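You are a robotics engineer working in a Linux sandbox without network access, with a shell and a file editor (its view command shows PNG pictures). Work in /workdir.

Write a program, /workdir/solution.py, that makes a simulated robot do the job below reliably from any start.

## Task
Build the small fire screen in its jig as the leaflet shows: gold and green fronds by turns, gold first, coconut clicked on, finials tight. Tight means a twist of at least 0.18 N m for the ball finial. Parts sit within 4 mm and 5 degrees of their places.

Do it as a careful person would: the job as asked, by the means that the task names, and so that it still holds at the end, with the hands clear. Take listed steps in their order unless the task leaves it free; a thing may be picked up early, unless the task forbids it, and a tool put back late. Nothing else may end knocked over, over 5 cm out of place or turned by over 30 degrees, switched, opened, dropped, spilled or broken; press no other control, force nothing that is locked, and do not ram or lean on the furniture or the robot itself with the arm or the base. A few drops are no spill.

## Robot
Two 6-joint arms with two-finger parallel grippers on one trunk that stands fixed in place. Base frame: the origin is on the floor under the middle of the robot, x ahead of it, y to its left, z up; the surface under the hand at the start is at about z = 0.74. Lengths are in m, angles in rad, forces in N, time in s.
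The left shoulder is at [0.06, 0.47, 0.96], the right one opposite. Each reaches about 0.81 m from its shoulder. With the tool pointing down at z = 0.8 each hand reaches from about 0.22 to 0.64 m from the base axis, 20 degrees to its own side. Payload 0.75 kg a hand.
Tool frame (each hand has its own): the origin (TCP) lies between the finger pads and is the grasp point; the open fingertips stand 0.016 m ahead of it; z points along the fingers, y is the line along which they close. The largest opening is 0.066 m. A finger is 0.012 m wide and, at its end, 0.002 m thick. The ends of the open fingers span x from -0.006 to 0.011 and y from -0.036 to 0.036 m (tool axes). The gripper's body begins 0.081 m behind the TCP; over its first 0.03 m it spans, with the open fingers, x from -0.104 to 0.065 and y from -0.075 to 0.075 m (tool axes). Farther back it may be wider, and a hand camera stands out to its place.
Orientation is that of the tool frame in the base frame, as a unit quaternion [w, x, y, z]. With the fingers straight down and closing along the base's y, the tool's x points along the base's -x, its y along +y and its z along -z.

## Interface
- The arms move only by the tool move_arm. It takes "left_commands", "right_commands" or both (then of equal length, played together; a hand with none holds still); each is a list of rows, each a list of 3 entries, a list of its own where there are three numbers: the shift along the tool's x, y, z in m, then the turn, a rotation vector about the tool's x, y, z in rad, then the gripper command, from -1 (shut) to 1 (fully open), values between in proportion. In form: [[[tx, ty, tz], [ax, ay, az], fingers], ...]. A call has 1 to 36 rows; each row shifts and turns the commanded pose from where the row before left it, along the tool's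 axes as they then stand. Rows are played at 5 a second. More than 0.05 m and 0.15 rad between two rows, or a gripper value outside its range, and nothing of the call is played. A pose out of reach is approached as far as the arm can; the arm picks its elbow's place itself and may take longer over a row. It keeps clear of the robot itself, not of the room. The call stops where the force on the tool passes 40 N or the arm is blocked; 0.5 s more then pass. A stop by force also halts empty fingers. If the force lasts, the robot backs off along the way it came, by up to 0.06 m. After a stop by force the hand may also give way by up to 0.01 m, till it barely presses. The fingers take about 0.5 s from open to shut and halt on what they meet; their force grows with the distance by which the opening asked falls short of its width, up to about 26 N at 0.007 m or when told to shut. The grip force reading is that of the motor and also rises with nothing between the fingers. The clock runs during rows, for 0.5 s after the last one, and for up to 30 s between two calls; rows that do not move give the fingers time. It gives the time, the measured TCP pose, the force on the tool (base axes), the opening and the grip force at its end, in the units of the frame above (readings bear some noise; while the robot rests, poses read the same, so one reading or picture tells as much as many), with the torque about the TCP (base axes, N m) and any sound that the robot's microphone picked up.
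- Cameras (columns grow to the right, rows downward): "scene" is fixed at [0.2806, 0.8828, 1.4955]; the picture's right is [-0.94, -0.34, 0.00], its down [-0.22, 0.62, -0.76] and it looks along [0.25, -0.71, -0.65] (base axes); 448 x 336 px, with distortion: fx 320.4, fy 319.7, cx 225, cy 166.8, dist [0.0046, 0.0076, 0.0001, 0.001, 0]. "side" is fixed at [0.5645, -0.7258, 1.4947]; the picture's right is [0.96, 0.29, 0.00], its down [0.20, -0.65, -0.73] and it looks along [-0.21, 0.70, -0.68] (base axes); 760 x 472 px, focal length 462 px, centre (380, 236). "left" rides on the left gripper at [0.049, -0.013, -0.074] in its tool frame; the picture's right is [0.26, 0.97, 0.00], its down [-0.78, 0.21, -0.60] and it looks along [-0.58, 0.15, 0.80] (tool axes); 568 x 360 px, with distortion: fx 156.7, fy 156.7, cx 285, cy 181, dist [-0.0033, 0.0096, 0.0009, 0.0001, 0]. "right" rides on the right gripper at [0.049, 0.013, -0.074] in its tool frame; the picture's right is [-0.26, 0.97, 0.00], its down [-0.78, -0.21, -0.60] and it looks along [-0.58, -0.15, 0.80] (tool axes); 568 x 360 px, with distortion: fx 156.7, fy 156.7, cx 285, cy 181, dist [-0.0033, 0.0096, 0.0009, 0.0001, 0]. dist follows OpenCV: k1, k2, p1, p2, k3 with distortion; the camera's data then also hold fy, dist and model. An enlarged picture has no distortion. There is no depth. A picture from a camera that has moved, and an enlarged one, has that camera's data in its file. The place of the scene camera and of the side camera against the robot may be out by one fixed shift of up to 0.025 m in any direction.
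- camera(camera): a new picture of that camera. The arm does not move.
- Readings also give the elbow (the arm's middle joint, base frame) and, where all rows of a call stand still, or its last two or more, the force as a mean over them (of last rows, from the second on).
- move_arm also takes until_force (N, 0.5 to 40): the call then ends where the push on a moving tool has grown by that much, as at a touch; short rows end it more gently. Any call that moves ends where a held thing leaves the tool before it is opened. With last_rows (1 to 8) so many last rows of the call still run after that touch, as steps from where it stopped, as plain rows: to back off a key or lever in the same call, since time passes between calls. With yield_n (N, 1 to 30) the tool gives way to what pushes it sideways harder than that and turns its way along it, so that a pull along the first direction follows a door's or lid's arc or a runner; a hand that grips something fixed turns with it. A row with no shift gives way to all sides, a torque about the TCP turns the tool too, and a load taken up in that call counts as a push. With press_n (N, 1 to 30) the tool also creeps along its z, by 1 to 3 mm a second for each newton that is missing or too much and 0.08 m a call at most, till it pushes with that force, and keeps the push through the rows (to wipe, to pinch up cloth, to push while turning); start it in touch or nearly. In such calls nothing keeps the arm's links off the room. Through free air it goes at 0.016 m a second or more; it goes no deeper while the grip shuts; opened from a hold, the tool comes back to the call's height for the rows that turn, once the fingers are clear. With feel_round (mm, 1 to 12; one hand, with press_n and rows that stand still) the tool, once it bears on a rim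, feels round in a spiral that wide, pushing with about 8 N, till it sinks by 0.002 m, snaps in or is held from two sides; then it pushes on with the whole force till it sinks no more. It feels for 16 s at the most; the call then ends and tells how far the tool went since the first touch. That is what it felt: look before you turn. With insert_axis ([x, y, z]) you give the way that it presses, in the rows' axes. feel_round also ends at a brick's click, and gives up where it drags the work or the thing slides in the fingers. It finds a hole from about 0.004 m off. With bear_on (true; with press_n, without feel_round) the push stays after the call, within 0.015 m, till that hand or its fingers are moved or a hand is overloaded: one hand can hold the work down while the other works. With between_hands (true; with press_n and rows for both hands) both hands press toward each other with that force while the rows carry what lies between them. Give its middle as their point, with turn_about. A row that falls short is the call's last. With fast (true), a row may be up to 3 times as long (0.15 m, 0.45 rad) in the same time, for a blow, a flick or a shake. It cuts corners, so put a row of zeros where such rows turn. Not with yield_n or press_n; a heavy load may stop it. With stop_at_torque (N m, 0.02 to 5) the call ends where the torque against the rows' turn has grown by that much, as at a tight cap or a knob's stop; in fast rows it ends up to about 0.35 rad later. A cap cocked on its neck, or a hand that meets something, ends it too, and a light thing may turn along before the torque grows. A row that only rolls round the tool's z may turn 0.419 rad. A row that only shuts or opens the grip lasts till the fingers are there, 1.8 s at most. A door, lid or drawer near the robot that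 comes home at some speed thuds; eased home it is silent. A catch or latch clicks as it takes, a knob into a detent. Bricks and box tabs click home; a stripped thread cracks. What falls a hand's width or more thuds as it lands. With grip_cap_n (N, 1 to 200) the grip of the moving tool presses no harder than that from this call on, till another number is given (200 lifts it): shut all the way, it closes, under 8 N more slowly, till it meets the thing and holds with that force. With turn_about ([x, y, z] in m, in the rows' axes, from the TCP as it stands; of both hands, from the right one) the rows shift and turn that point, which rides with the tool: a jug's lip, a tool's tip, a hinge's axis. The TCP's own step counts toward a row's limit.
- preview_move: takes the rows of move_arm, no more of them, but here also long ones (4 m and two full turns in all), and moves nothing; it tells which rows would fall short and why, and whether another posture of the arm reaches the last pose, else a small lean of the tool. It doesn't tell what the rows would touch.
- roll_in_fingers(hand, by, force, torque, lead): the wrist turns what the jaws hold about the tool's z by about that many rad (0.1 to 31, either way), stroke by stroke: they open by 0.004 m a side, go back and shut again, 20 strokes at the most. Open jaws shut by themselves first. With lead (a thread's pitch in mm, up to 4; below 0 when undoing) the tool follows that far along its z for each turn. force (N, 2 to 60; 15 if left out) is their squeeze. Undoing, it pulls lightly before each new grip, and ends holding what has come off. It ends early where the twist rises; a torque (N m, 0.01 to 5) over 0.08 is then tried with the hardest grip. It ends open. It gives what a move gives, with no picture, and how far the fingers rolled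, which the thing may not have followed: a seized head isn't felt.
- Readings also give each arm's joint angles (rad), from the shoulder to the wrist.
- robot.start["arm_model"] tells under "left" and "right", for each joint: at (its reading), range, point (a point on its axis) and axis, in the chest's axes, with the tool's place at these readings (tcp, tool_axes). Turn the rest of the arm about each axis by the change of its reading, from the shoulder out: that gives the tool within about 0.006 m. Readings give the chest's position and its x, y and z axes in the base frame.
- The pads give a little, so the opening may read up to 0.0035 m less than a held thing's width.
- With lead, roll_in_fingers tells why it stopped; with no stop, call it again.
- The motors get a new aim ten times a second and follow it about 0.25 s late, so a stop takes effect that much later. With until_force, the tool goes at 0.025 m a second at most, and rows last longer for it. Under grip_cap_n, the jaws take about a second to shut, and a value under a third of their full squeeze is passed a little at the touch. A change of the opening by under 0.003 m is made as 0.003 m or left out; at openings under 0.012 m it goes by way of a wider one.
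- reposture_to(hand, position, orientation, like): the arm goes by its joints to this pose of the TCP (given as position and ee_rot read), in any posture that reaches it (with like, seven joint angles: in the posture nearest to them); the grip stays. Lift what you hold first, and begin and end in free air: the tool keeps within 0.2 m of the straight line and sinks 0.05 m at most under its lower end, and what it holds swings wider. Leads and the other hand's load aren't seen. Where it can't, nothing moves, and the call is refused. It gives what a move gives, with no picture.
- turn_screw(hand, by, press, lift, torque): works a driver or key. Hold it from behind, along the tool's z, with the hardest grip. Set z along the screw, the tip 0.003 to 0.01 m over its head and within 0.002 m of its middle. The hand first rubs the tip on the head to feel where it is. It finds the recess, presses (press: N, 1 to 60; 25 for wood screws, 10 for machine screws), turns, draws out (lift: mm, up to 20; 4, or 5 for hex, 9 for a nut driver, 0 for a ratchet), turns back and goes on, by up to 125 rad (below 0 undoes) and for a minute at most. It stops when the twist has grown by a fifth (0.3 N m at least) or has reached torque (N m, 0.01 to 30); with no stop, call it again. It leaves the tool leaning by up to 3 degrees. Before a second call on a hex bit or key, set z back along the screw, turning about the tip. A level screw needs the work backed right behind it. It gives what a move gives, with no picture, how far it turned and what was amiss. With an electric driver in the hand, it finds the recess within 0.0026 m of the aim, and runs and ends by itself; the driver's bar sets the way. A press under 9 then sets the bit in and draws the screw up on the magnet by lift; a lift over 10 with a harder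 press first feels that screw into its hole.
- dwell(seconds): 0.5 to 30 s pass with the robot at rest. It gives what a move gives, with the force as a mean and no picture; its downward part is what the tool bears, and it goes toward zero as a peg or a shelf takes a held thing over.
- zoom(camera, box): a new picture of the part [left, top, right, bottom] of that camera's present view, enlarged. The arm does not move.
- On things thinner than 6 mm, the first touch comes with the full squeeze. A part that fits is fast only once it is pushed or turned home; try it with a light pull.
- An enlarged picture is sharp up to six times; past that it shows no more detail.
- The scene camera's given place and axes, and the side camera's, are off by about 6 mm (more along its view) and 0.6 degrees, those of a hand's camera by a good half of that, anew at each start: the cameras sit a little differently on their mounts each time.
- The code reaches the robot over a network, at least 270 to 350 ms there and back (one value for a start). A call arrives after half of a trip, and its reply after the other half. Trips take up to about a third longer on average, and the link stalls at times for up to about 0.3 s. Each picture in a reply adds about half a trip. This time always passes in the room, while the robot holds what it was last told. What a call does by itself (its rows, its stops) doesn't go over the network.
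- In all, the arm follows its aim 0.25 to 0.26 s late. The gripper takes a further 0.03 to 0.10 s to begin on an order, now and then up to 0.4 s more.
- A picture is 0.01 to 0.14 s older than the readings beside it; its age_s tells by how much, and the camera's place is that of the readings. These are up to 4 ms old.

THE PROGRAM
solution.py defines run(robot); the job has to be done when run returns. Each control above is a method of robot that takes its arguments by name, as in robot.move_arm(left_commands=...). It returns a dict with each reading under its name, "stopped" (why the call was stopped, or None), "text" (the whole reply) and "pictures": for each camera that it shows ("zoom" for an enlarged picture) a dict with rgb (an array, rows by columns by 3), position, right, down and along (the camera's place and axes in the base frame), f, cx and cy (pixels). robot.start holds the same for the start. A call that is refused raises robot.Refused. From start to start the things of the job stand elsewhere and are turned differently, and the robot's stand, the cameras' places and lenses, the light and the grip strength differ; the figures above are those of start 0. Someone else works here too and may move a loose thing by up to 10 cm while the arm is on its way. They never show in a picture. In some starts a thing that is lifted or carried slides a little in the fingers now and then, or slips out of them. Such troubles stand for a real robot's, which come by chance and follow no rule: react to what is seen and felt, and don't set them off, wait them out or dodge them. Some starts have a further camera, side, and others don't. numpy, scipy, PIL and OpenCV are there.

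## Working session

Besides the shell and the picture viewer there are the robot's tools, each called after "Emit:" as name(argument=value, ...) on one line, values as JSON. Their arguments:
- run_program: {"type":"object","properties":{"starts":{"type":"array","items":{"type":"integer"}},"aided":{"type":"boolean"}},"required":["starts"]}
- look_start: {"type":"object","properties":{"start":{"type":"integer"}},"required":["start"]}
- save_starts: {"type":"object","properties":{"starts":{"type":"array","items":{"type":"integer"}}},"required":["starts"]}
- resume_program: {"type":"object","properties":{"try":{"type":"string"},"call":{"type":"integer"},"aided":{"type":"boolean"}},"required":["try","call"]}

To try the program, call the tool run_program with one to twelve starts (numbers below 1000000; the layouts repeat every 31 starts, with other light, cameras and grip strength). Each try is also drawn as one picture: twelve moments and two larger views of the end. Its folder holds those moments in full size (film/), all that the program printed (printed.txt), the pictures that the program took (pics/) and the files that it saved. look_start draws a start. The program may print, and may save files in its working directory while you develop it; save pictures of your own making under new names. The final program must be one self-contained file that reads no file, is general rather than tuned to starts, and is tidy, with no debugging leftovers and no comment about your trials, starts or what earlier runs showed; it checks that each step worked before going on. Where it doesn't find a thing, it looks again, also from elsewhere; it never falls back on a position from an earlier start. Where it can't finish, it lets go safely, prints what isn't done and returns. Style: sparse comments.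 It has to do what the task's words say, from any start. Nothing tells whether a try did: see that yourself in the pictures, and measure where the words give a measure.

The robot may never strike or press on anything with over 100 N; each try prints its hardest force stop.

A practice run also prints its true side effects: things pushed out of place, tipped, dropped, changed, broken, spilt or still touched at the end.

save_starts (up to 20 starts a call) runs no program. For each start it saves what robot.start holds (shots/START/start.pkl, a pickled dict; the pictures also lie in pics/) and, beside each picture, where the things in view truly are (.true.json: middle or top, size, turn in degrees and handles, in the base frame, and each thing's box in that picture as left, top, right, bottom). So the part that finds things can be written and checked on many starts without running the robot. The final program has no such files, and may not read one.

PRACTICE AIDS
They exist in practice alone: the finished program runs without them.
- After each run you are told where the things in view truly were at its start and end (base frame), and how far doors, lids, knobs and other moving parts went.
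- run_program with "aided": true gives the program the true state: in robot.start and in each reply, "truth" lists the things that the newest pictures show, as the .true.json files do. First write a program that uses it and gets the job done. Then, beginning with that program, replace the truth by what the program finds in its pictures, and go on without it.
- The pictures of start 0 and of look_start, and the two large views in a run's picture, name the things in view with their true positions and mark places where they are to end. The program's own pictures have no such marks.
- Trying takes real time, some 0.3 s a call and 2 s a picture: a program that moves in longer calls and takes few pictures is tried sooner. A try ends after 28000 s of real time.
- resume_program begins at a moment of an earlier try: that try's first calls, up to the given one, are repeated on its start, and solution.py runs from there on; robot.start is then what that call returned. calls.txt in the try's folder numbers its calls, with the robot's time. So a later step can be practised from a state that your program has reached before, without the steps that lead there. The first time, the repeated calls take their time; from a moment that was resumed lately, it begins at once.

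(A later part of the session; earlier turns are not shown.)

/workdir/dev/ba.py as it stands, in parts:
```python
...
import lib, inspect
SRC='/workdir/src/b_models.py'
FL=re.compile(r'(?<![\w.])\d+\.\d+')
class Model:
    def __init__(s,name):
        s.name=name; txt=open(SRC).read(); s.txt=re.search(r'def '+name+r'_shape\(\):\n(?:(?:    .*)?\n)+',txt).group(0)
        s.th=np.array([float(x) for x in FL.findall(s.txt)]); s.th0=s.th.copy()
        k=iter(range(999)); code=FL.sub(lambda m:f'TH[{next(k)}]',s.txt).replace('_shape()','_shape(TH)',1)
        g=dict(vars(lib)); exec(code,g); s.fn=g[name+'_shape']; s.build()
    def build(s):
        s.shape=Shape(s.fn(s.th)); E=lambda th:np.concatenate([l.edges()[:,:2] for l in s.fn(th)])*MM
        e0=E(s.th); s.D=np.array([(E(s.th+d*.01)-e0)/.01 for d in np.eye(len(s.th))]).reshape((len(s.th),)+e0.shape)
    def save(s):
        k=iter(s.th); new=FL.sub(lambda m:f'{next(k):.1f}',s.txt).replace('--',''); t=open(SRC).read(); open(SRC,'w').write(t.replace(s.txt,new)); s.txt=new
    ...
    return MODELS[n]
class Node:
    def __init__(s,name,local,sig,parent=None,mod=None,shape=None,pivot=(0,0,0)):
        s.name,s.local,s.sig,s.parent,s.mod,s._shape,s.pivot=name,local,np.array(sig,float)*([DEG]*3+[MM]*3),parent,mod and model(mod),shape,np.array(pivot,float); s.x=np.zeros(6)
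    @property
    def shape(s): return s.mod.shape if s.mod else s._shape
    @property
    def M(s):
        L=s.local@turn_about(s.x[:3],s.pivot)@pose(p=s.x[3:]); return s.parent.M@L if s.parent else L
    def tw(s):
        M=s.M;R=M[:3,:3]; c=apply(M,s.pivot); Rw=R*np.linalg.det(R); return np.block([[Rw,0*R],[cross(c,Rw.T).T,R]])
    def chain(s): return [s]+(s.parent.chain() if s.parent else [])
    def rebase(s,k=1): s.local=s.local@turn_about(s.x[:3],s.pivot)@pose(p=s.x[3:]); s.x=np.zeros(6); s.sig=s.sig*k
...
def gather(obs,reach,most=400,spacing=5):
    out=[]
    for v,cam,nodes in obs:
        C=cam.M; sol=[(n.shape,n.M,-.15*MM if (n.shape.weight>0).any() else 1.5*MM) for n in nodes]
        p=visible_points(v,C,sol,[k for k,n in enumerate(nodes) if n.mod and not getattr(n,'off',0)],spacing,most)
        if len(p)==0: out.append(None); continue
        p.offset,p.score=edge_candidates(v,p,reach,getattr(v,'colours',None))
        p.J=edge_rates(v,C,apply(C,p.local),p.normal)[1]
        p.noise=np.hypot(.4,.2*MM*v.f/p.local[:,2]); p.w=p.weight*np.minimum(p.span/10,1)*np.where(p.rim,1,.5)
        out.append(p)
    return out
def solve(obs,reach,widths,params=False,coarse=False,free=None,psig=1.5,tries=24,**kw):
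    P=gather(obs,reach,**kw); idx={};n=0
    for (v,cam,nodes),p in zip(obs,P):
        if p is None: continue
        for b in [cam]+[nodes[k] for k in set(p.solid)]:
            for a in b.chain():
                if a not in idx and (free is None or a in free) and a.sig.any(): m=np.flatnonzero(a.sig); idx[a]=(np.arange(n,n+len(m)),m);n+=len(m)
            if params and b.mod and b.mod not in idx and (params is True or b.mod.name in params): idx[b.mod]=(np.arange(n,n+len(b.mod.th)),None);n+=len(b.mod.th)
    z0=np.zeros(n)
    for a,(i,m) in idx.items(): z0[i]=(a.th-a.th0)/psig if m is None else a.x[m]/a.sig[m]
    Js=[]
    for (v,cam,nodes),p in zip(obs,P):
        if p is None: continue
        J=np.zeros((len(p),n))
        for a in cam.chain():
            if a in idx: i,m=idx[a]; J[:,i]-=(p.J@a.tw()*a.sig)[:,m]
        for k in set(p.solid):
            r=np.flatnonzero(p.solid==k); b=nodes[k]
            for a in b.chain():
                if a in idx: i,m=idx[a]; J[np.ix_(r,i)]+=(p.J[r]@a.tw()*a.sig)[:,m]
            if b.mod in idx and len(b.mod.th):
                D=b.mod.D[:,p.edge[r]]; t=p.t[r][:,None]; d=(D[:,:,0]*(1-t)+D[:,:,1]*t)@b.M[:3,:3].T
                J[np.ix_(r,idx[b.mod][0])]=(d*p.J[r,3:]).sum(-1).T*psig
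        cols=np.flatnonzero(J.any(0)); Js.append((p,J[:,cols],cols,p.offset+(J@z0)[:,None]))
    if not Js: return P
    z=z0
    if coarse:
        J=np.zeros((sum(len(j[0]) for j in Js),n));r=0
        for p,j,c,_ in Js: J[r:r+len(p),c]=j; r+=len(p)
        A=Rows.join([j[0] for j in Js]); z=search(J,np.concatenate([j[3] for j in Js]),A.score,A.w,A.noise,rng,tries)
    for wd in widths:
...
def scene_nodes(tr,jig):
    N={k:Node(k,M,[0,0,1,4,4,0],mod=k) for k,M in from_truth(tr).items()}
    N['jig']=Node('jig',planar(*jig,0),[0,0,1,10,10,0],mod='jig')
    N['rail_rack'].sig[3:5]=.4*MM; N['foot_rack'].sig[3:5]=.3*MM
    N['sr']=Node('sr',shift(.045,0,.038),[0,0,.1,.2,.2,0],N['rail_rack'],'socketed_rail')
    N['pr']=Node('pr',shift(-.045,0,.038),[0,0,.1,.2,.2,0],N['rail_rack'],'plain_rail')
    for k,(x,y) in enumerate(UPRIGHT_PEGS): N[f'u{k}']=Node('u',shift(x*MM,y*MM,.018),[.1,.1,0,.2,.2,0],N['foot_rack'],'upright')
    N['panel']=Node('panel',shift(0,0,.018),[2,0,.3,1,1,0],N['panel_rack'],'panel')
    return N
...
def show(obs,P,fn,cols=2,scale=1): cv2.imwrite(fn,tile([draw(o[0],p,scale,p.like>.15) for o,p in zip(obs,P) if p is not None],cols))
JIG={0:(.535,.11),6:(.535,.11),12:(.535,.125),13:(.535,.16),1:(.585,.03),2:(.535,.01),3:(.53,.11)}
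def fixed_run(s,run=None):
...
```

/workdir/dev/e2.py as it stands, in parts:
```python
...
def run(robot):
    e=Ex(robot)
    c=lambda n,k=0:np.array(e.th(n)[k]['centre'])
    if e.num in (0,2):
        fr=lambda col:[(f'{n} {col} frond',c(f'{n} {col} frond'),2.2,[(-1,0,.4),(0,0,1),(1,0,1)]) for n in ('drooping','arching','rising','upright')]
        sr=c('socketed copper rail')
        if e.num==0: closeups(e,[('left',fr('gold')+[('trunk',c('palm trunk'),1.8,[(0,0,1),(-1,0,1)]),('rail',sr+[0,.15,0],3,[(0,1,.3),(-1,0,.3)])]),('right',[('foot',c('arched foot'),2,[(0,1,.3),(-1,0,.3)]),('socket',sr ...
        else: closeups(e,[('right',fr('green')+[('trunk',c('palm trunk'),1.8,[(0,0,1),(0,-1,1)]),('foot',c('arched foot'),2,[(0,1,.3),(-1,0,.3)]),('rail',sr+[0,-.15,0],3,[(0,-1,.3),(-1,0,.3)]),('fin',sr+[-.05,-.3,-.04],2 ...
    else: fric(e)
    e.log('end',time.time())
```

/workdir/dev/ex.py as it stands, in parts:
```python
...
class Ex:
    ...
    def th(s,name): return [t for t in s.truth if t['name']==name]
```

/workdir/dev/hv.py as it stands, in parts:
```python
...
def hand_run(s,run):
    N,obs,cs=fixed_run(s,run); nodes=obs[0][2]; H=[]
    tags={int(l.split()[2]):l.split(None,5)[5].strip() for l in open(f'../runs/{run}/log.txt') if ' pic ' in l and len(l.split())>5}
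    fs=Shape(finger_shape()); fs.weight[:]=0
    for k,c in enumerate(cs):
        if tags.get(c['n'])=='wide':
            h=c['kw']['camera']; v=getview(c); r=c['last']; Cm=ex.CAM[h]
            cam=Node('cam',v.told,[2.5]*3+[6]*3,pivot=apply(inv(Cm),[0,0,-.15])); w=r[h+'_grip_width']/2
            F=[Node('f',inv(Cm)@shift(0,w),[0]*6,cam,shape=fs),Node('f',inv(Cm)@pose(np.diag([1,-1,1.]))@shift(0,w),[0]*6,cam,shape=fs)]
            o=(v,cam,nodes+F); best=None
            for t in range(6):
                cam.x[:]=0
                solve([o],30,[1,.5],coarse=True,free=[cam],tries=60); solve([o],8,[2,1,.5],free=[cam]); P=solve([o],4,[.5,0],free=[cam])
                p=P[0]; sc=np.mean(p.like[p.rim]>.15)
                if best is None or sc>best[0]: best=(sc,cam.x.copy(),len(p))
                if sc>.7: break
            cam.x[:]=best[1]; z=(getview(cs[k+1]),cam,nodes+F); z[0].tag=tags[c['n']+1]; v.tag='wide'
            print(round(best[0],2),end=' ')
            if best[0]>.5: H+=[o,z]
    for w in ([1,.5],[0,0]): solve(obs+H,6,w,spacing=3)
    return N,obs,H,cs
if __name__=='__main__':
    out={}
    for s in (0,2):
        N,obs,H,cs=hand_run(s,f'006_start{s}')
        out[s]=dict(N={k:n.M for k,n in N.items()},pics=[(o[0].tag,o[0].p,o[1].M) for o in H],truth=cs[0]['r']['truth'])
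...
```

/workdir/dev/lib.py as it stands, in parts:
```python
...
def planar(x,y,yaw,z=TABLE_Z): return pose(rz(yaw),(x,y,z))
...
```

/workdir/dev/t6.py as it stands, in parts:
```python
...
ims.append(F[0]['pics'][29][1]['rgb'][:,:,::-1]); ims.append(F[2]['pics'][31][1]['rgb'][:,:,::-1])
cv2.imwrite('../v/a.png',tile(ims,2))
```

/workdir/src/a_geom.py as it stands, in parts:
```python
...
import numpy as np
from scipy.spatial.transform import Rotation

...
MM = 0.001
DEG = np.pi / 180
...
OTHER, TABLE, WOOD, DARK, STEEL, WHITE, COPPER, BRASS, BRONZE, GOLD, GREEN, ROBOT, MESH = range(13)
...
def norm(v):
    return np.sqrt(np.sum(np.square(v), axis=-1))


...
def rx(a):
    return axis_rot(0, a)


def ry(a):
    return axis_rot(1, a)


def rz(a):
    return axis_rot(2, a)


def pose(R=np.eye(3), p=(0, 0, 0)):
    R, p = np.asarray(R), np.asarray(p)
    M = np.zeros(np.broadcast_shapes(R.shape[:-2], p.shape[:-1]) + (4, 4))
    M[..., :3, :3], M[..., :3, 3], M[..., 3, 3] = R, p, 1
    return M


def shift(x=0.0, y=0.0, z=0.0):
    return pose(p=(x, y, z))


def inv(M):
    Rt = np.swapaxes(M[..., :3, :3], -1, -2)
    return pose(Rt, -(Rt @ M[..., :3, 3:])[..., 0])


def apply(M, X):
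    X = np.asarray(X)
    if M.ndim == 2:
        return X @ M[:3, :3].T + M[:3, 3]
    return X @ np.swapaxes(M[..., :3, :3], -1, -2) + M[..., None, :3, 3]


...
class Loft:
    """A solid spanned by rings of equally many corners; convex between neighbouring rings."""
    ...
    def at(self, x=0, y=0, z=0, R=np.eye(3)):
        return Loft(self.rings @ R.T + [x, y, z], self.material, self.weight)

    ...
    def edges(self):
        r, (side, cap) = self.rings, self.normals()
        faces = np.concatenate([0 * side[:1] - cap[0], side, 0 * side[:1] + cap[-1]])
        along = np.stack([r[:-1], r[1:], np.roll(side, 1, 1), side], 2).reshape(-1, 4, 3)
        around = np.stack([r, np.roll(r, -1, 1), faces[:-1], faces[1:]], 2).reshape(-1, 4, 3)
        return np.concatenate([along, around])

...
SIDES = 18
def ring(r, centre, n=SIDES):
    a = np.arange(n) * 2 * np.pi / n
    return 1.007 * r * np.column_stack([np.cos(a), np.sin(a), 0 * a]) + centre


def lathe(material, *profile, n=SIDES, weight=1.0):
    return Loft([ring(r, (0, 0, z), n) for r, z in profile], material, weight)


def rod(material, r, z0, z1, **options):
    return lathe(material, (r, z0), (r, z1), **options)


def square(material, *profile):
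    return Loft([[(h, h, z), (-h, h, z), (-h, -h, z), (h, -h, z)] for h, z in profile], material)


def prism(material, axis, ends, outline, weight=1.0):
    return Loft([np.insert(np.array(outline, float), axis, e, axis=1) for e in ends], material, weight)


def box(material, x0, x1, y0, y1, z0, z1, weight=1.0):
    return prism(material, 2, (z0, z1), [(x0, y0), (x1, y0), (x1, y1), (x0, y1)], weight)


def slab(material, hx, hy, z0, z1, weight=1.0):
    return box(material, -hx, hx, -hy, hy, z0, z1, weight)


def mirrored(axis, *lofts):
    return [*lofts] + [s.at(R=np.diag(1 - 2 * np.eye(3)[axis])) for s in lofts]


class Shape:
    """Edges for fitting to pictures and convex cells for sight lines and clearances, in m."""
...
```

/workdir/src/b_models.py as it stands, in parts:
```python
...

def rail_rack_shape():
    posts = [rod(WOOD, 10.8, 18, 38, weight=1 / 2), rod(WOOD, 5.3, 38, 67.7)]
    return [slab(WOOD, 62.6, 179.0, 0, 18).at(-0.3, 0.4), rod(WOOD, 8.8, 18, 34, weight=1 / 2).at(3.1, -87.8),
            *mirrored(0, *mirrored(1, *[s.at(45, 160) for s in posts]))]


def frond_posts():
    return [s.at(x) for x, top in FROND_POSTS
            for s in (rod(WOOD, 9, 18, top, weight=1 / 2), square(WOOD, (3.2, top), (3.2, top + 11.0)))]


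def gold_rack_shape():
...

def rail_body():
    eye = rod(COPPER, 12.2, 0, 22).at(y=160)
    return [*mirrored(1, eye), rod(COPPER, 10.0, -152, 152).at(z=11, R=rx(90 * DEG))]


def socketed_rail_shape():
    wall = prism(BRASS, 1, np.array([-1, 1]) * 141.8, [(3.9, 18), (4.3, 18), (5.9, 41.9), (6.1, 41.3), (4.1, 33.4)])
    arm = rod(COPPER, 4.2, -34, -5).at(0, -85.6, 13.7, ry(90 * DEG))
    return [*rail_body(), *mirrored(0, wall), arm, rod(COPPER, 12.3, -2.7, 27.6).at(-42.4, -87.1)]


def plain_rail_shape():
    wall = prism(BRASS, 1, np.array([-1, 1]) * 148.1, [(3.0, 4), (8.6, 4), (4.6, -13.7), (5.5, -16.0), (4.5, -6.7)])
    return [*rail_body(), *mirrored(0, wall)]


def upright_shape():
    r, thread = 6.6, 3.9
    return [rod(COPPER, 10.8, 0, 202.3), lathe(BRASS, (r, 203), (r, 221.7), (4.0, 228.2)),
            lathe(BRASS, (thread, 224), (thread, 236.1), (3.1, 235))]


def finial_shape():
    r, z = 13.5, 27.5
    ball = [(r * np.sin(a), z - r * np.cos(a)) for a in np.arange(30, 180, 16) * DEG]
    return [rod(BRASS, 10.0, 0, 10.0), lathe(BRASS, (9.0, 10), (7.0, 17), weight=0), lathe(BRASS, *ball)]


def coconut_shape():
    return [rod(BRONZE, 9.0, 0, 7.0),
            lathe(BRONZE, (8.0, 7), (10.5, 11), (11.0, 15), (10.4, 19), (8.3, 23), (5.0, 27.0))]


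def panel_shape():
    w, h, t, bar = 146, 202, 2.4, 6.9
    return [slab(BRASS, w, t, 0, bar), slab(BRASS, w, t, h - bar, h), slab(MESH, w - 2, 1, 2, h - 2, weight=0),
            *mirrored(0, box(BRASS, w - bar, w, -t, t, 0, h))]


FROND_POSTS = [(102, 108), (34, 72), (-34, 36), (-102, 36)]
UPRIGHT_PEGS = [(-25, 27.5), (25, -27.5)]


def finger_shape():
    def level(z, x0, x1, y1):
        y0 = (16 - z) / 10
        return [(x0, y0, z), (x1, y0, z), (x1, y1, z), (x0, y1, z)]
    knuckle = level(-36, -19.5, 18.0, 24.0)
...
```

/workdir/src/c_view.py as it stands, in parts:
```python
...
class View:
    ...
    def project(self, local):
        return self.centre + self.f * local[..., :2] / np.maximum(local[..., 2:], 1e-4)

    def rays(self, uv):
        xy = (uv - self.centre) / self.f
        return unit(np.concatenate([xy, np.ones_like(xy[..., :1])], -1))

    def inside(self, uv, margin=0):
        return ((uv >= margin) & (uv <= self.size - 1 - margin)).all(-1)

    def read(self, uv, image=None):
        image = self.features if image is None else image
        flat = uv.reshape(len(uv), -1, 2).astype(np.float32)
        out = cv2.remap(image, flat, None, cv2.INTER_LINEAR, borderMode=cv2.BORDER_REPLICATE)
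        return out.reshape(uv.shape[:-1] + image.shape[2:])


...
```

View /workdir/v/a.png

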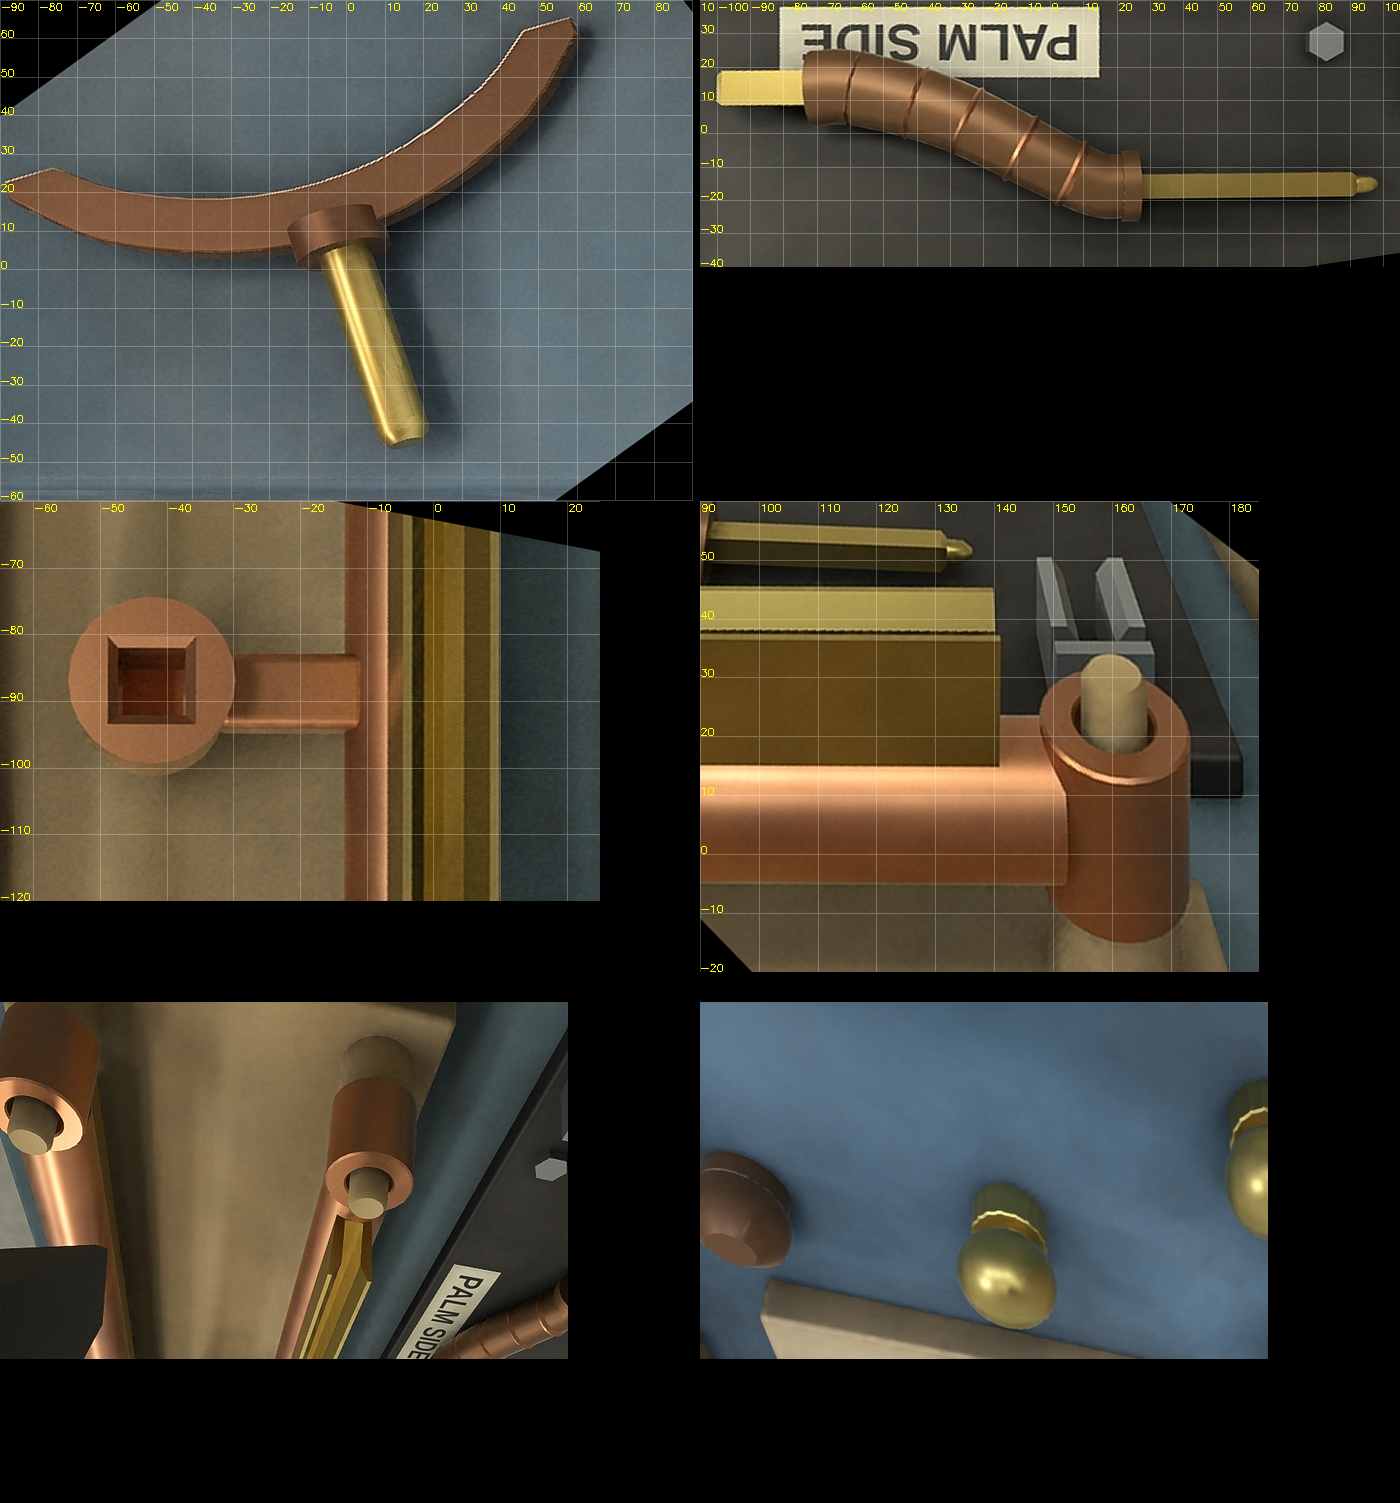

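```bash
cd /workdir && python - <<'EOF'
s=open('src/a_geom.py').read()
s=s.replace("from scipy.spatial.transform","from scipy.interpolate import CubicSpline\nfrom scipy.spatial.transform")
s=s.replace('''def square(material''','''def spline(stations, count):
    return CubicSpline(np.linspace(0, 1, len(stations)), stations)(np.linspace(0, 1, count))


def bends(path):
    heading = np.gradient(path, axis=0)
    return rx(np.arctan2(-heading[:, 1], heading[:, 2]))


def tube(material, path, turns, radii, n=SIDES):
    return Loft([ring(r, 0, n) @ R.T + p for p, R, r in zip(path, turns, radii)], material)


def square(material''')
open('src/a_geom.py','w').write(s)
s=open('src/b_models.py').read()
import re
def rep(name,new):
    global s
    s,n=re.subn(r'def '+name+r'\(.*\):\n(?:(?:    .*)?\n)+',lambda m:new.strip('\n')+'\n\n\n',s); assert n==1,name
rep('rail_rack_shape','''
def rail_rack_shape():
    posts = [s.at(x, 160) for x, top in ((45, 34), (-45, 38))
             for s in (rod(WOOD, 10.8, 18, top, weight=1 / 2), lathe(WOOD, (5.5, top), (5.5, top + 31.0), (4.3, top + 34.0)))]
    return [slab(WOOD, 62.6, 179.0, 0, 18), rod(WOOD, 10.0, 18, 34, weight=1 / 2).at(3.0, -87.5), *mirrored(1, *posts)]
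''')
rep('frond_posts','''
def frond_posts():
    return [s.at(x) for x, top in FROND_POSTS
            for s in (rod(WOOD, 8.5, 18, top), square(WOOD, (3.2, top), (3.2, top + 11.0)))]
''')
rep('rail_body','''
def rail_body():
    eye = lathe(COPPER, (7.5, 0), (12.5, 0), (12.5, 26), (7.5, 26)).at(y=160)
    return [*mirrored(1, eye), rod(COPPER, 11.0, -152, 152).at(z=13.0, R=rx(90 * DEG))]
''')
rep('socketed_rail_shape','''
def channel():
    top, side = 44.0, 6.0
    return mirrored(0, prism(BRASS, 1, np.array([-1, 1]) * 140.0, [(3, 22), (side, 22), (side, top), (5.2, top), (3, 38.0)]))


def socketed_rail_shape():
    top = 30.0
    socket = [rod(COPPER, 12.5, 0.5, top), square(COPPER, (6.7, top), (6.6, top + 1 / 50)), box(COPPER, 10, 34, -5.0, 5.0, 7.0, 19.0)]
    return [*rail_body(), *channel(), *[s.at(-42.4, -87.1) for s in socket]]
''')
rep('plain_rail_shape','''
def plain_rail_shape():
    return [*rail_body(), *[s.at(z=26, R=ry(np.pi)) for s in channel()]]


def foot_shape():
    def arc(half, rise, t):
        angle = 2 * np.arctan(rise / half)
        r = half / np.sin(angle)
        return r * np.sin(t * angle), rise - r + r * np.cos(t * angle)
    h, r, rings = 4.0, 6.5, []
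    for t in np.linspace(-1, 1, 13):
        (x0, z0), (x1, z1) = arc(63.0, 27.0, t), arc(75.0, 37.0, t)
        rings.append([(x0, -h, z0), (x0, h, z0), (x1, h, z1 + 3.0), (x1, -h, z1 + 3.0)])
    return [Loft(rings, BRONZE), rod(BRONZE, 12.0, 35.0, 44.0), lathe(BRASS, (r, 43), (r, 90.0), (4.5, 94))]


def trunk_shape():
    lean, top, tenon, spindle = 30.0, 100.0, 5.0, 3.5
    s = spline([(0, 0, 0, 11.0), (0, 1.5, 20, 10.8), (0, 7.5, 40, 10.5), (0, 16.0, 60, 10.2), (0, 26.0, 80, 10.0), (0, lean, top, 10.5)], 9)
    turns = bends(s[:, :3])
    turns[[0, -1]] = np.eye(3)
    head = [square(BRASS, (spindle, 99), (spindle, 163.0), (2.5, 165.0)), lathe(BRASS, (2.4, 164), (2.4, 169.0), (1.0, 172.0))]
    return [tube(COPPER, s[:, :3], turns, s[:, 3]), square(BRASS, (3.8, -25.0), (tenon, -23.0), (tenon, 1)), *[p.at(y=lean) for p in head]]


def frond_shape(kind, side):
    s = spline(FROND_RIBS[kind], 9)
    path, turns = s[:, :3], bends(s[:, :3])
    blade = [np.array([(0, w, 0), (-1 / 2, 0, 0), (0, -w, 0), (1 / 2, 0, 0)]) @ R.T + p for p, R, w in zip(path, turns, s[:, 3])]
    colour, stalk = GOLD if side > 0 else GREEN, np.array([(0, 8, 4), path[0]])
    r = 11.0
    lofts = [rod(colour, r, 0, 8), square(colour, (3.8, 8), (3.7, 8 + 1 / 50)), tube(colour, stalk, bends(stalk), [2.2] * 2, 8),
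             Loft(blade, colour, 2 / 5), tube(BRONZE, path, turns, [1.0] * 8, 8)]
    return [s.at(R=np.diag([1, side, 1])) for s in lofts]
''')
rep('finial_shape','''
def finial_shape():
    r, z = 13.5, 27.5
    ball = [(r * np.sin(a), z - r * np.cos(a)) for a in np.arange(30, 180, 16) * DEG]
    return [rod(BRASS, 11.0, 0, 12.0), lathe(BRASS, (9.0, 10), (7.0, 17), weight=0), lathe(BRASS, *ball)]
''')
s=s.replace("FROND_POSTS = [(102, 108), (34, 72), (-34, 36), (-102, 36)]","""FROND_POSTS = [(102.0, 108.0), (34.0, 72.0), (-34.0, 36.0), (-102.0, 36.0)]
FROND_RIBS = [
    [(-3.0, 20.0, 0.0, 3.0), (-7.0, 38.0, -11.5, 13.0), (-10.0, 49.0, -31.0, 14.0), (-11.0, 54.0, -51.0, 11.0), (-12.0, 54.0, -74.0, 1.0)],
    [(3.0, 21.0, 6.0, 3.0), (7.5, 45.0, 6.0, 13.0), (9.0, 68.0, -3.0, 14.0), (10.0, 89.0, -18.0, 11.0), (10.0, 106.0, -40.0, 1.0)],
    [(-3.0, 20.0, 9.0, 3.0), (-6.0, 41.0, 20.0, 13.0), (-9.0, 64.0, 27.0, 14.0), (-11.0, 87.0, 27.0, 11.0), (-13.0, 111.0, 21.0, 1.0)],
    [(3.0, 19.0, 14.0, 3.0), (7.0, 30.0, 31.0, 13.0), (9.0, 42.0, 50.0, 14.0), (10.0, 55.0, 67.0, 11.0), (10.0, 73.0, 77.0, 1.0)]]""")
open('src/b_models.py','w').write(s)

s=open('dev/ba.py').read()
a=s.index('class Model');b=s.index('class Node')
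s=s[:a]+'''class Params:
    def __init__(s):
        s.txt=open(SRC).read(); s.th=np.array([float(x) for x in FL.findall(s.txt)]); s.th0=s.th.copy()
        k=iter(range(9999)); s.code=compile(FL.sub(lambda m:f'TH[{next(k)}]',s.txt),'m','exec'); s.name='params'
    def env(s,th): g=dict(vars(lib)); g['TH']=th; exec(s.code,g); return g
    def build(s):
        for m in MODELS.values(): m.build()
    def text(s):
        k=iter(s.th); return FL.sub(lambda m:f'{next(k):.1f}',s.txt).replace('--','')
    def save(s): t=s.text(); open(SRC,'w').write(t)
PAR=Params()
class Model:
    def __init__(s,name):
        s.name=name; s.expr=name if '(' in name else name+'_shape()'; s.used=np.arange(len(PAR.th)); s.build()
        keep=s.D.reshape(len(s.D),-1).any(1); s.used,s.D=s.used[keep],s.D[keep]
    def build(s):
        fn=lambda th:eval(s.expr,PAR.env(th))
        s.shape=Shape(fn(PAR.th)); E=lambda th:np.concatenate([l.edges()[:,:2] for l in fn(th)])*MM
        e0=E(PAR.th); s.D=np.array([(E(PAR.th+d*.01)-e0)/.01 for d in np.eye(len(PAR.th))[s.used]],np.float32).reshape((len(s.used),)+e0.shape)
MODELS={}
def model(n):
    if n not in MODELS: MODELS[n]=Model(n)
    return MODELS[n]
'''+s[b:]
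s=s.replace("            if params and b.mod and b.mod not in idx and (params is True or b.mod.name in params): idx[b.mod]=(np.arange(n,n+len(b.mod.th)),None);n+=len(b.mod.th)\n","    if params: idx[PAR]=(np.arange(n,n+len(PAR.th)),None);n+=len(PAR.th)\n")
s=s.replace("if b.mod in idx and len(b.mod.th):","if params and (params is True or b.mod.name in params) and len(b.mod.used):").replace("idx[b.mod][0])]","idx[PAR][0][b.mod.used])]")
s=s.replace("p.noise=np.hypot(.4,.2*MM*v.f/p.local[:,2]); p.w=p.weight*np","p.noise=np.hypot(.4,.2/p.weight**2*MM*v.f/p.local[:,2]); p.w=np")
s=s.replace("shift(.045,0,.038),[0,0,.1,.2,.2,0]","shift(.045,0,.034),[0,0,.1,.2,.2,0]")
s=s.replace("    return N\ndef report","""    for col,sg in (('gold',1),('green',-1)):
        for k,(x,z) in enumerate(FROND_POSTS): N[f'{col}{k}']=Node(f'{col}{k}',pose(rx(-sg*2.5*DEG),(x*MM,0,z*MM+.0004)),[.4,.3,.3,.3,.3,.5],N[col+'_rack'],f'frond_shape({k},{sg})')
    return N
def report""")
s=s.replace("JIG={0:(.535,.11),6:(.535,.11),12:(.535,.125),13:(.535,.16),1:(.585,.03)","JIG={0:(.535,.11),6:(.535,.11),12:(.535,.11),13:(.535,.16),1:(.585,.01)")
open('dev/ba.py','w').write(s)
EOF
cd dev && cat > t9.py <<'EOF'
from hv import *
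np.set_printoptions(suppress=True,linewidth=200,precision=3)
def add(obs,node):
    for L in {id(o[2]):o[2] for o in obs}.values(): L.append(node)
def fit_loose(obs,name,cands,sig):
    sh=model(name).shape; best=None
    c=apply(cands[0],sh.middle)
    oo=[o for o in obs if o[0].inside(o[0].project(apply(inv(o[1].M),c)),20) and o[0].f/norm(c-o[1].M[:3,3])>900][:5]
    if not oo: return None
    for M in cands:
        n=Node(name,M,sig,mod=name,pivot=sh.middle); o2=[(v,cam,[n]) for v,cam,_ in oo]
        solve(o2,24,[3,2],coarse=True,free=[n],most=120,tries=10); P=solve(o2,8,[2,1,1],free=[n],most=120); sc=report(o2,P).get(name,0)
        if best is None or sc>best[0]: best=sc,n
    print(name,best[0],end='; ')
    if best[0]>.45: add(obs,best[1]); return best[1]
def loose(obs,tr):
    for t in tr:
        if t['name'] in('arched foot','palm trunk'):
            name=t['name'].split()[1]; mid=model(name).shape.middle; ti=t['tilt']*DEG
            if ti<.5: Rs=[rz((t['yaw']+90)*DEG)@ry(s*ti) for s in (1,-1)]
            elif name=='foot': Rs=[rz(a)@rx(ti) for a in np.arange(0,360,15)*DEG]
            else: Rs=[rz(a)@ry(s*np.pi/2) for a in np.arange(0,360,15)*DEG for s in (1,-1)]
            fit_loose(obs,name,[pose(R,t['centre']-R@mid) for R in Rs],[1,1,1,.5,.5,.5] if ti<.5 else [6,6,10,1,1,1])
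def small(obs):
    v,cam,_=[o for o in obs if o[0].camera=='side'][3]; C=cam.M
    f=cv2.GaussianBlur(v.features,(0,0),2); n,lab,st,cen=cv2.connectedComponentsWithStats((f[...,1]>.1).astype(np.uint8))
    for i in range(1,n):
        if 1200<st[i,4]<7000:
            d=C[:3,:3]@v.rays(cen[i]); name='finial' if f[lab==i][:,2].mean()>.1 else 'coconut'; p=C[:3,3]+d*((.762 if name=='finial' else .753)-C[2,3])/d[2]
            fit_loose(obs,name,[planar(p[0],p[1],0)],[0,0,0,3,3,0])
OBS={}
for s in (0,6,12,13):
    N,obs,cs=fixed_run(s); loose(obs,cs[0]['r']['truth']); small(obs); OBS[s]=obs; print()
for s in (0,2):
    N,obs,H,cs=hand_run(s,f'006_start{s}'); obs=obs+H; loose(obs,cs[0]['r']['truth']); OBS[100+s]=obs; print()
obs=sum(OBS.values(),[])
for w in ([5,4],[4,3],[3,2],[2,1],[1,0],[0,0]): P=solve(obs,18,w,params=True,psig=2,most=200)
print(report(obs,P)); open('fit.txt','w').write(PAR.text())
H=[o for o in OBS[100] if getattr(o[0],'tag','wide')!='wide'];H2=[o for o in OBS[102] if getattr(o[0],'tag','wide')!='wide']
oo=[H[i] for i in (0,3,4,9,12,15,16,18)]+[H2[2]]; show(oo,solve(oo,6,[0],free=[oo[0][1]]),'../v/a.png',3)
EOF
rm -f ../v/*; time python t9.py | cut -c1-200; diff ../src/b_models.py fit.txt | grep '^>' 
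```

```text
0 {'rail_rack': 0.93, 'jig': 0.91, 'sr': 0.94, 'pr': 0.82, 'gold_rack': 0.9, 'panel_rack': 0.97, 'gold1': 0.81, 'gold2': 0.82, 'gold3': 0.81, 'green_rack': 0.91, 'green0': 0.77, 'green1': 0.77, 'green
foot 0.93; foot 0.97; trunk 0.95; finial 0.3; 
6 {'rail_rack': 0.79, 'green_rack': 0.9, 'foot_rack': 0.94, 'jig': 0.89, 'sr': 0.96, 'pr': 0.39, 'green2': 0.77, 'green3': 0.88, 'gold_rack': 0.83, 'gold3': 0.85, 'gold0': 0.9, 'gold1': 0.92, 'gold2':
foot 0.27; foot 0.92; trunk 0.91; coconut 0.38; 
12 {'rail_rack': 0.94, 'jig': 0.91, 'sr': 0.94, 'pr': 0.67, 'gold_rack': 0.91, 'gold3': 0.84, 'panel_rack': 0.93, 'gold2': 0.86, 'green_rack': 0.9, 'u': 0.97, 'green0': 0.82, 'green1': 0.78, 'green2':
foot 0.99; foot 0.93; trunk 0.94; coconut 0.35; coconut 0.68; coconut 0.28; coconut 0.44; 
13 {'rail_rack': 0.9, 'jig': 0.9, 'sr': 0.95, 'pr': 0.69, 'gold_rack': 0.9, 'gold3': 0.81, 'panel_rack': 0.92, 'panel': 0.95, 'gold2': 0.86, 'green_rack': 0.88, 'u': 0.98, 'green0': 0.87, 'green1': 0.
foot 0.99; foot 0.93; trunk 0.97; finial 0.38; finial 0.41; 
0 {'rail_rack': 0.89, 'green_rack': 0.91, 'foot_rack': 0.87, 'jig': 0.86, 'sr': 0.88, 'pr': 0.83, 'u': 0.96, 'green0': 0.76, 'green1': 0.74, 'green2': 0.78, 'green3': 0.82, 'gold_rack': 0.89, 'panel_r
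0.87 0.89 0.85 0.85 0.85 0.85 0.83 0.9 0.9 0.8 0.9 0.86 0.9 0.86 0.77 0.82 0.82 0.84 0.84 0.91 0.93 foot 0.96; foot 0.92; trunk 0.96; 
2 {'rail_rack': 0.9, 'gold_rack': 0.85, 'green_rack': 0.88, 'foot_rack': 0.82, 'jig': 0.84, 'sr': 0.84, 'pr': 0.9, 'u': 0.96, 'green0': 0.85, 'green1': 0.84, 'green2': 0.72, 'green3': 0.8, 'panel_rack
0.86 0.81 0.83 0.8 0.8 0.77 0.79 0.81 0.72 0.8 0.79 0.77 0.89 0.78 0.84 0.79 0.81 foot 0.96; foot 0.97; trunk 0.79; 
{'rail_rack': 0.88, 'jig': 0.85, 'sr': 0.81, 'pr': 0.69, 'trunk': 0.84, 'gold_rack': 0.88, 'panel_rack': 0.91, 'gold1': 0.91, 'gold2': 0.91, 'gold3': 0.93, 'green_rack': 0.91, 'green0': 0.87, 'green1'
>     side = prism(STEEL, 0, (50.0, 76.0), [(3.9, 10), (11.3, 10), (10.9, 28.7), (9.1, 30.5), (4.4, 24.8)])
>     end = prism(STEEL, 1, np.array([-1, 1]) * 11.0, [(81.3, 10), (89.5, 10), (84.9, 28.7), (80.9, 28.7), (76.3, 18.1)])
>     bolt = rod(STEEL, 5.4, 10, 13.8, weight=1 / 2).at(74.0, 120.0)
>     return [slab(DARK, 89.7, 189.7, 0, 9.0), slab(WHITE, 11.0, 49.8, 9, 10.1).at(-74.0),
>              for s in (rod(WOOD, 10.8, 18, top, weight=1 / 2), lathe(WOOD, (8.0, top), (5.5, top + 29.5), (4.9, top + 33.4)))]
>     return [slab(WOOD, 62.6, 179.0, 0, 18), rod(WOOD, 8.9, 18, 34, weight=1 / 2).at(3.4, -88.1), *mirrored(1, *posts)]
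>             for s in (rod(WOOD, 8.9, 18, top), square(WOOD, (3.0, top), (3.7, top + 12.5)))]
>     return [box(WOOD, -192.1, 126.7, -19.3, 119.0, 0, 18), slab(WOOD, 11.3, 11.4, 18, 39.8).at(-167.8, 30.1),
>     return [box(WOOD, -122.3, 126.6, -119.1, 19.3, 0, 18), *frond_posts()]
>     cleats = mirrored(1, slab(WOOD, 12.6, 3.3, 18, 31.5, weight=1 / 2).at(63.0, 8.2))
>     return [box(WOOD, -249.3, 54.5, -51.9, 51.7, 0, 18), *[s.at(-159.9) for s in cleats],
>     cheeks = mirrored(1, box(WOOD, 70.3, 109.5, 4.0, 15.2, 18, 54.4, weight=1 / 2))
>     return [slab(WOOD, 154.5, 44.3, 0, 18), *mirrored(0, *cheeks)]
>     eye = lathe(COPPER, (7.5, 0), (12.4, 0), (12.0, 26), (7.5, 26)).at(y=160)
>     return [*mirrored(1, eye), rod(COPPER, 10.6, -152, 152).at(z=11.4, R=rx(90 * DEG))]
>     top, side = 43.3, 5.5
>     return mirrored(0, prism(BRASS, 1, np.array([-1, 1]) * 140.4, [(3, 22), (side, 22), (side, top), (5.5, top), (3, 34.2)]))
>     top = 29.8
>     socket = [rod(COPPER, 12.4, -0.5, top), square(COPPER, (6.7, top), (6.5, top + 1 / 50)), box(COPPER, 10, 34, -5.6, 5.6, 7.7, 17.8)]
>     return [*rail_body(), *channel(), *[s.at(-42.0, -88.1) for s in socket]]
>     h, r, rings = 3.8, 6.4, []
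>         (x0, z0), (x1, z1) = arc(64.1, 24.4, t), arc(75.4, 33.5, t)
>         rings.append([(x0, -h, z0), (x0, h, z0), (x1, h, z1 + 5.2), (x1, -h, z1 + 5.3)])
>     return [Loft(rings, BRONZE), rod(BRONZE, 11.9, 33.7, 42.8), lathe(BRASS, (r, 43), (r, 91.1), (4.9, 94))]
>     lean, top, tenon, spindle = 29.7, 97.9, 5.1, 3.6
>     s = spline([(0, 0, 0, 11.2), (0, 1.2, 20, 11.1), (0, 7.5, 40, 10.6), (0, 16.4, 60, 10.2), (0, 26.9, 80, 9.7), (0, lean, top, 10.3)], 9)
>     head = [square(BRASS, (spindle, 99), (spindle, 162.4), (4.5, 163.0)), lathe(BRASS, (0.9, 164), (0.6, 171.0), (1.0, 170.8))]
>     return [tube(COPPER, s[:, :3], turns, s[:, 3]), square(BRASS, (4.0, -26.3), (tenon, -23.8), (tenon, 1)), *[p.at(y=lean) for p in head]]
>     r = 10.4
>     lofts = [rod(colour, r, 0, 8), square(colour, (3.7, 8), (2.2, 8 + 1 / 50)), tube(colour, stalk, bends(stalk), [0.1] * 2, 8),
>              Loft(blade, colour, 2 / 5), tube(BRONZE, path, turns, [0.3] * 8, 8)]
>     r, thread = 6.6, 3.3
>     return [rod(COPPER, 10.8, 0, 202.1), lathe(BRASS, (r, 203), (r, 221.2), (4.0, 228.2)),
>             lathe(BRASS, (thread, 224), (thread, 237.3), (3.8, 235))]
>     return [rod(BRONZE, 3.5, 0, 7.0),
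>             lathe(BRONZE, (8.1, 7), (9.1, 11), (10.9, 15), (10.5, 19), (8.0, 23), (5.1, 27.1))]
>     w, h, t, bar = 146, 202, 1.3, -0.1
> FROND_POSTS = [(101.9, 107.6), (34.0, 72.5), (-33.9, 37.4), (-101.8, 37.4)]
>     [(-4.0, 18.6, 0.8, 8.3), (-7.4, 35.6, -12.1, 15.9), (-10.9, 47.8, -32.8, 10.5), (-12.4, 53.0, -47.4, 1.9), (-13.1, 52.0, -74.7, 0.6)],
>     [(3.9, 21.8, 3.6, 4.1), (7.3, 40.9, 4.9, 13.7), (8.1, 66.8, -1.2, 9.8), (7.8, 87.6, -14.1, 1.7), (7.0, 107.0, -39.3, 0.6)],
>     [(-3.7, 18.2, 6.1, -0.7), (-8.3, 41.1, 14.1, 0.3), (-11.6, 63.7, 24.1, 0.3), (-13.3, 88.3, 25.8, 0.1), (-13.3, 113.0, 14.8, -0.1)],
>     [(3.8, 20.2, 9.3, 4.8), (7.9, 31.8, 27.7, 12.2), (9.6, 46.0, 52.2, 9.8), (8.9, 56.9, 65.1, 3.2), (8.0, 73.9, 77.3, 0.6)]]
real	1m26.382s
user	1m21.608s
sys	0m1.607s
```

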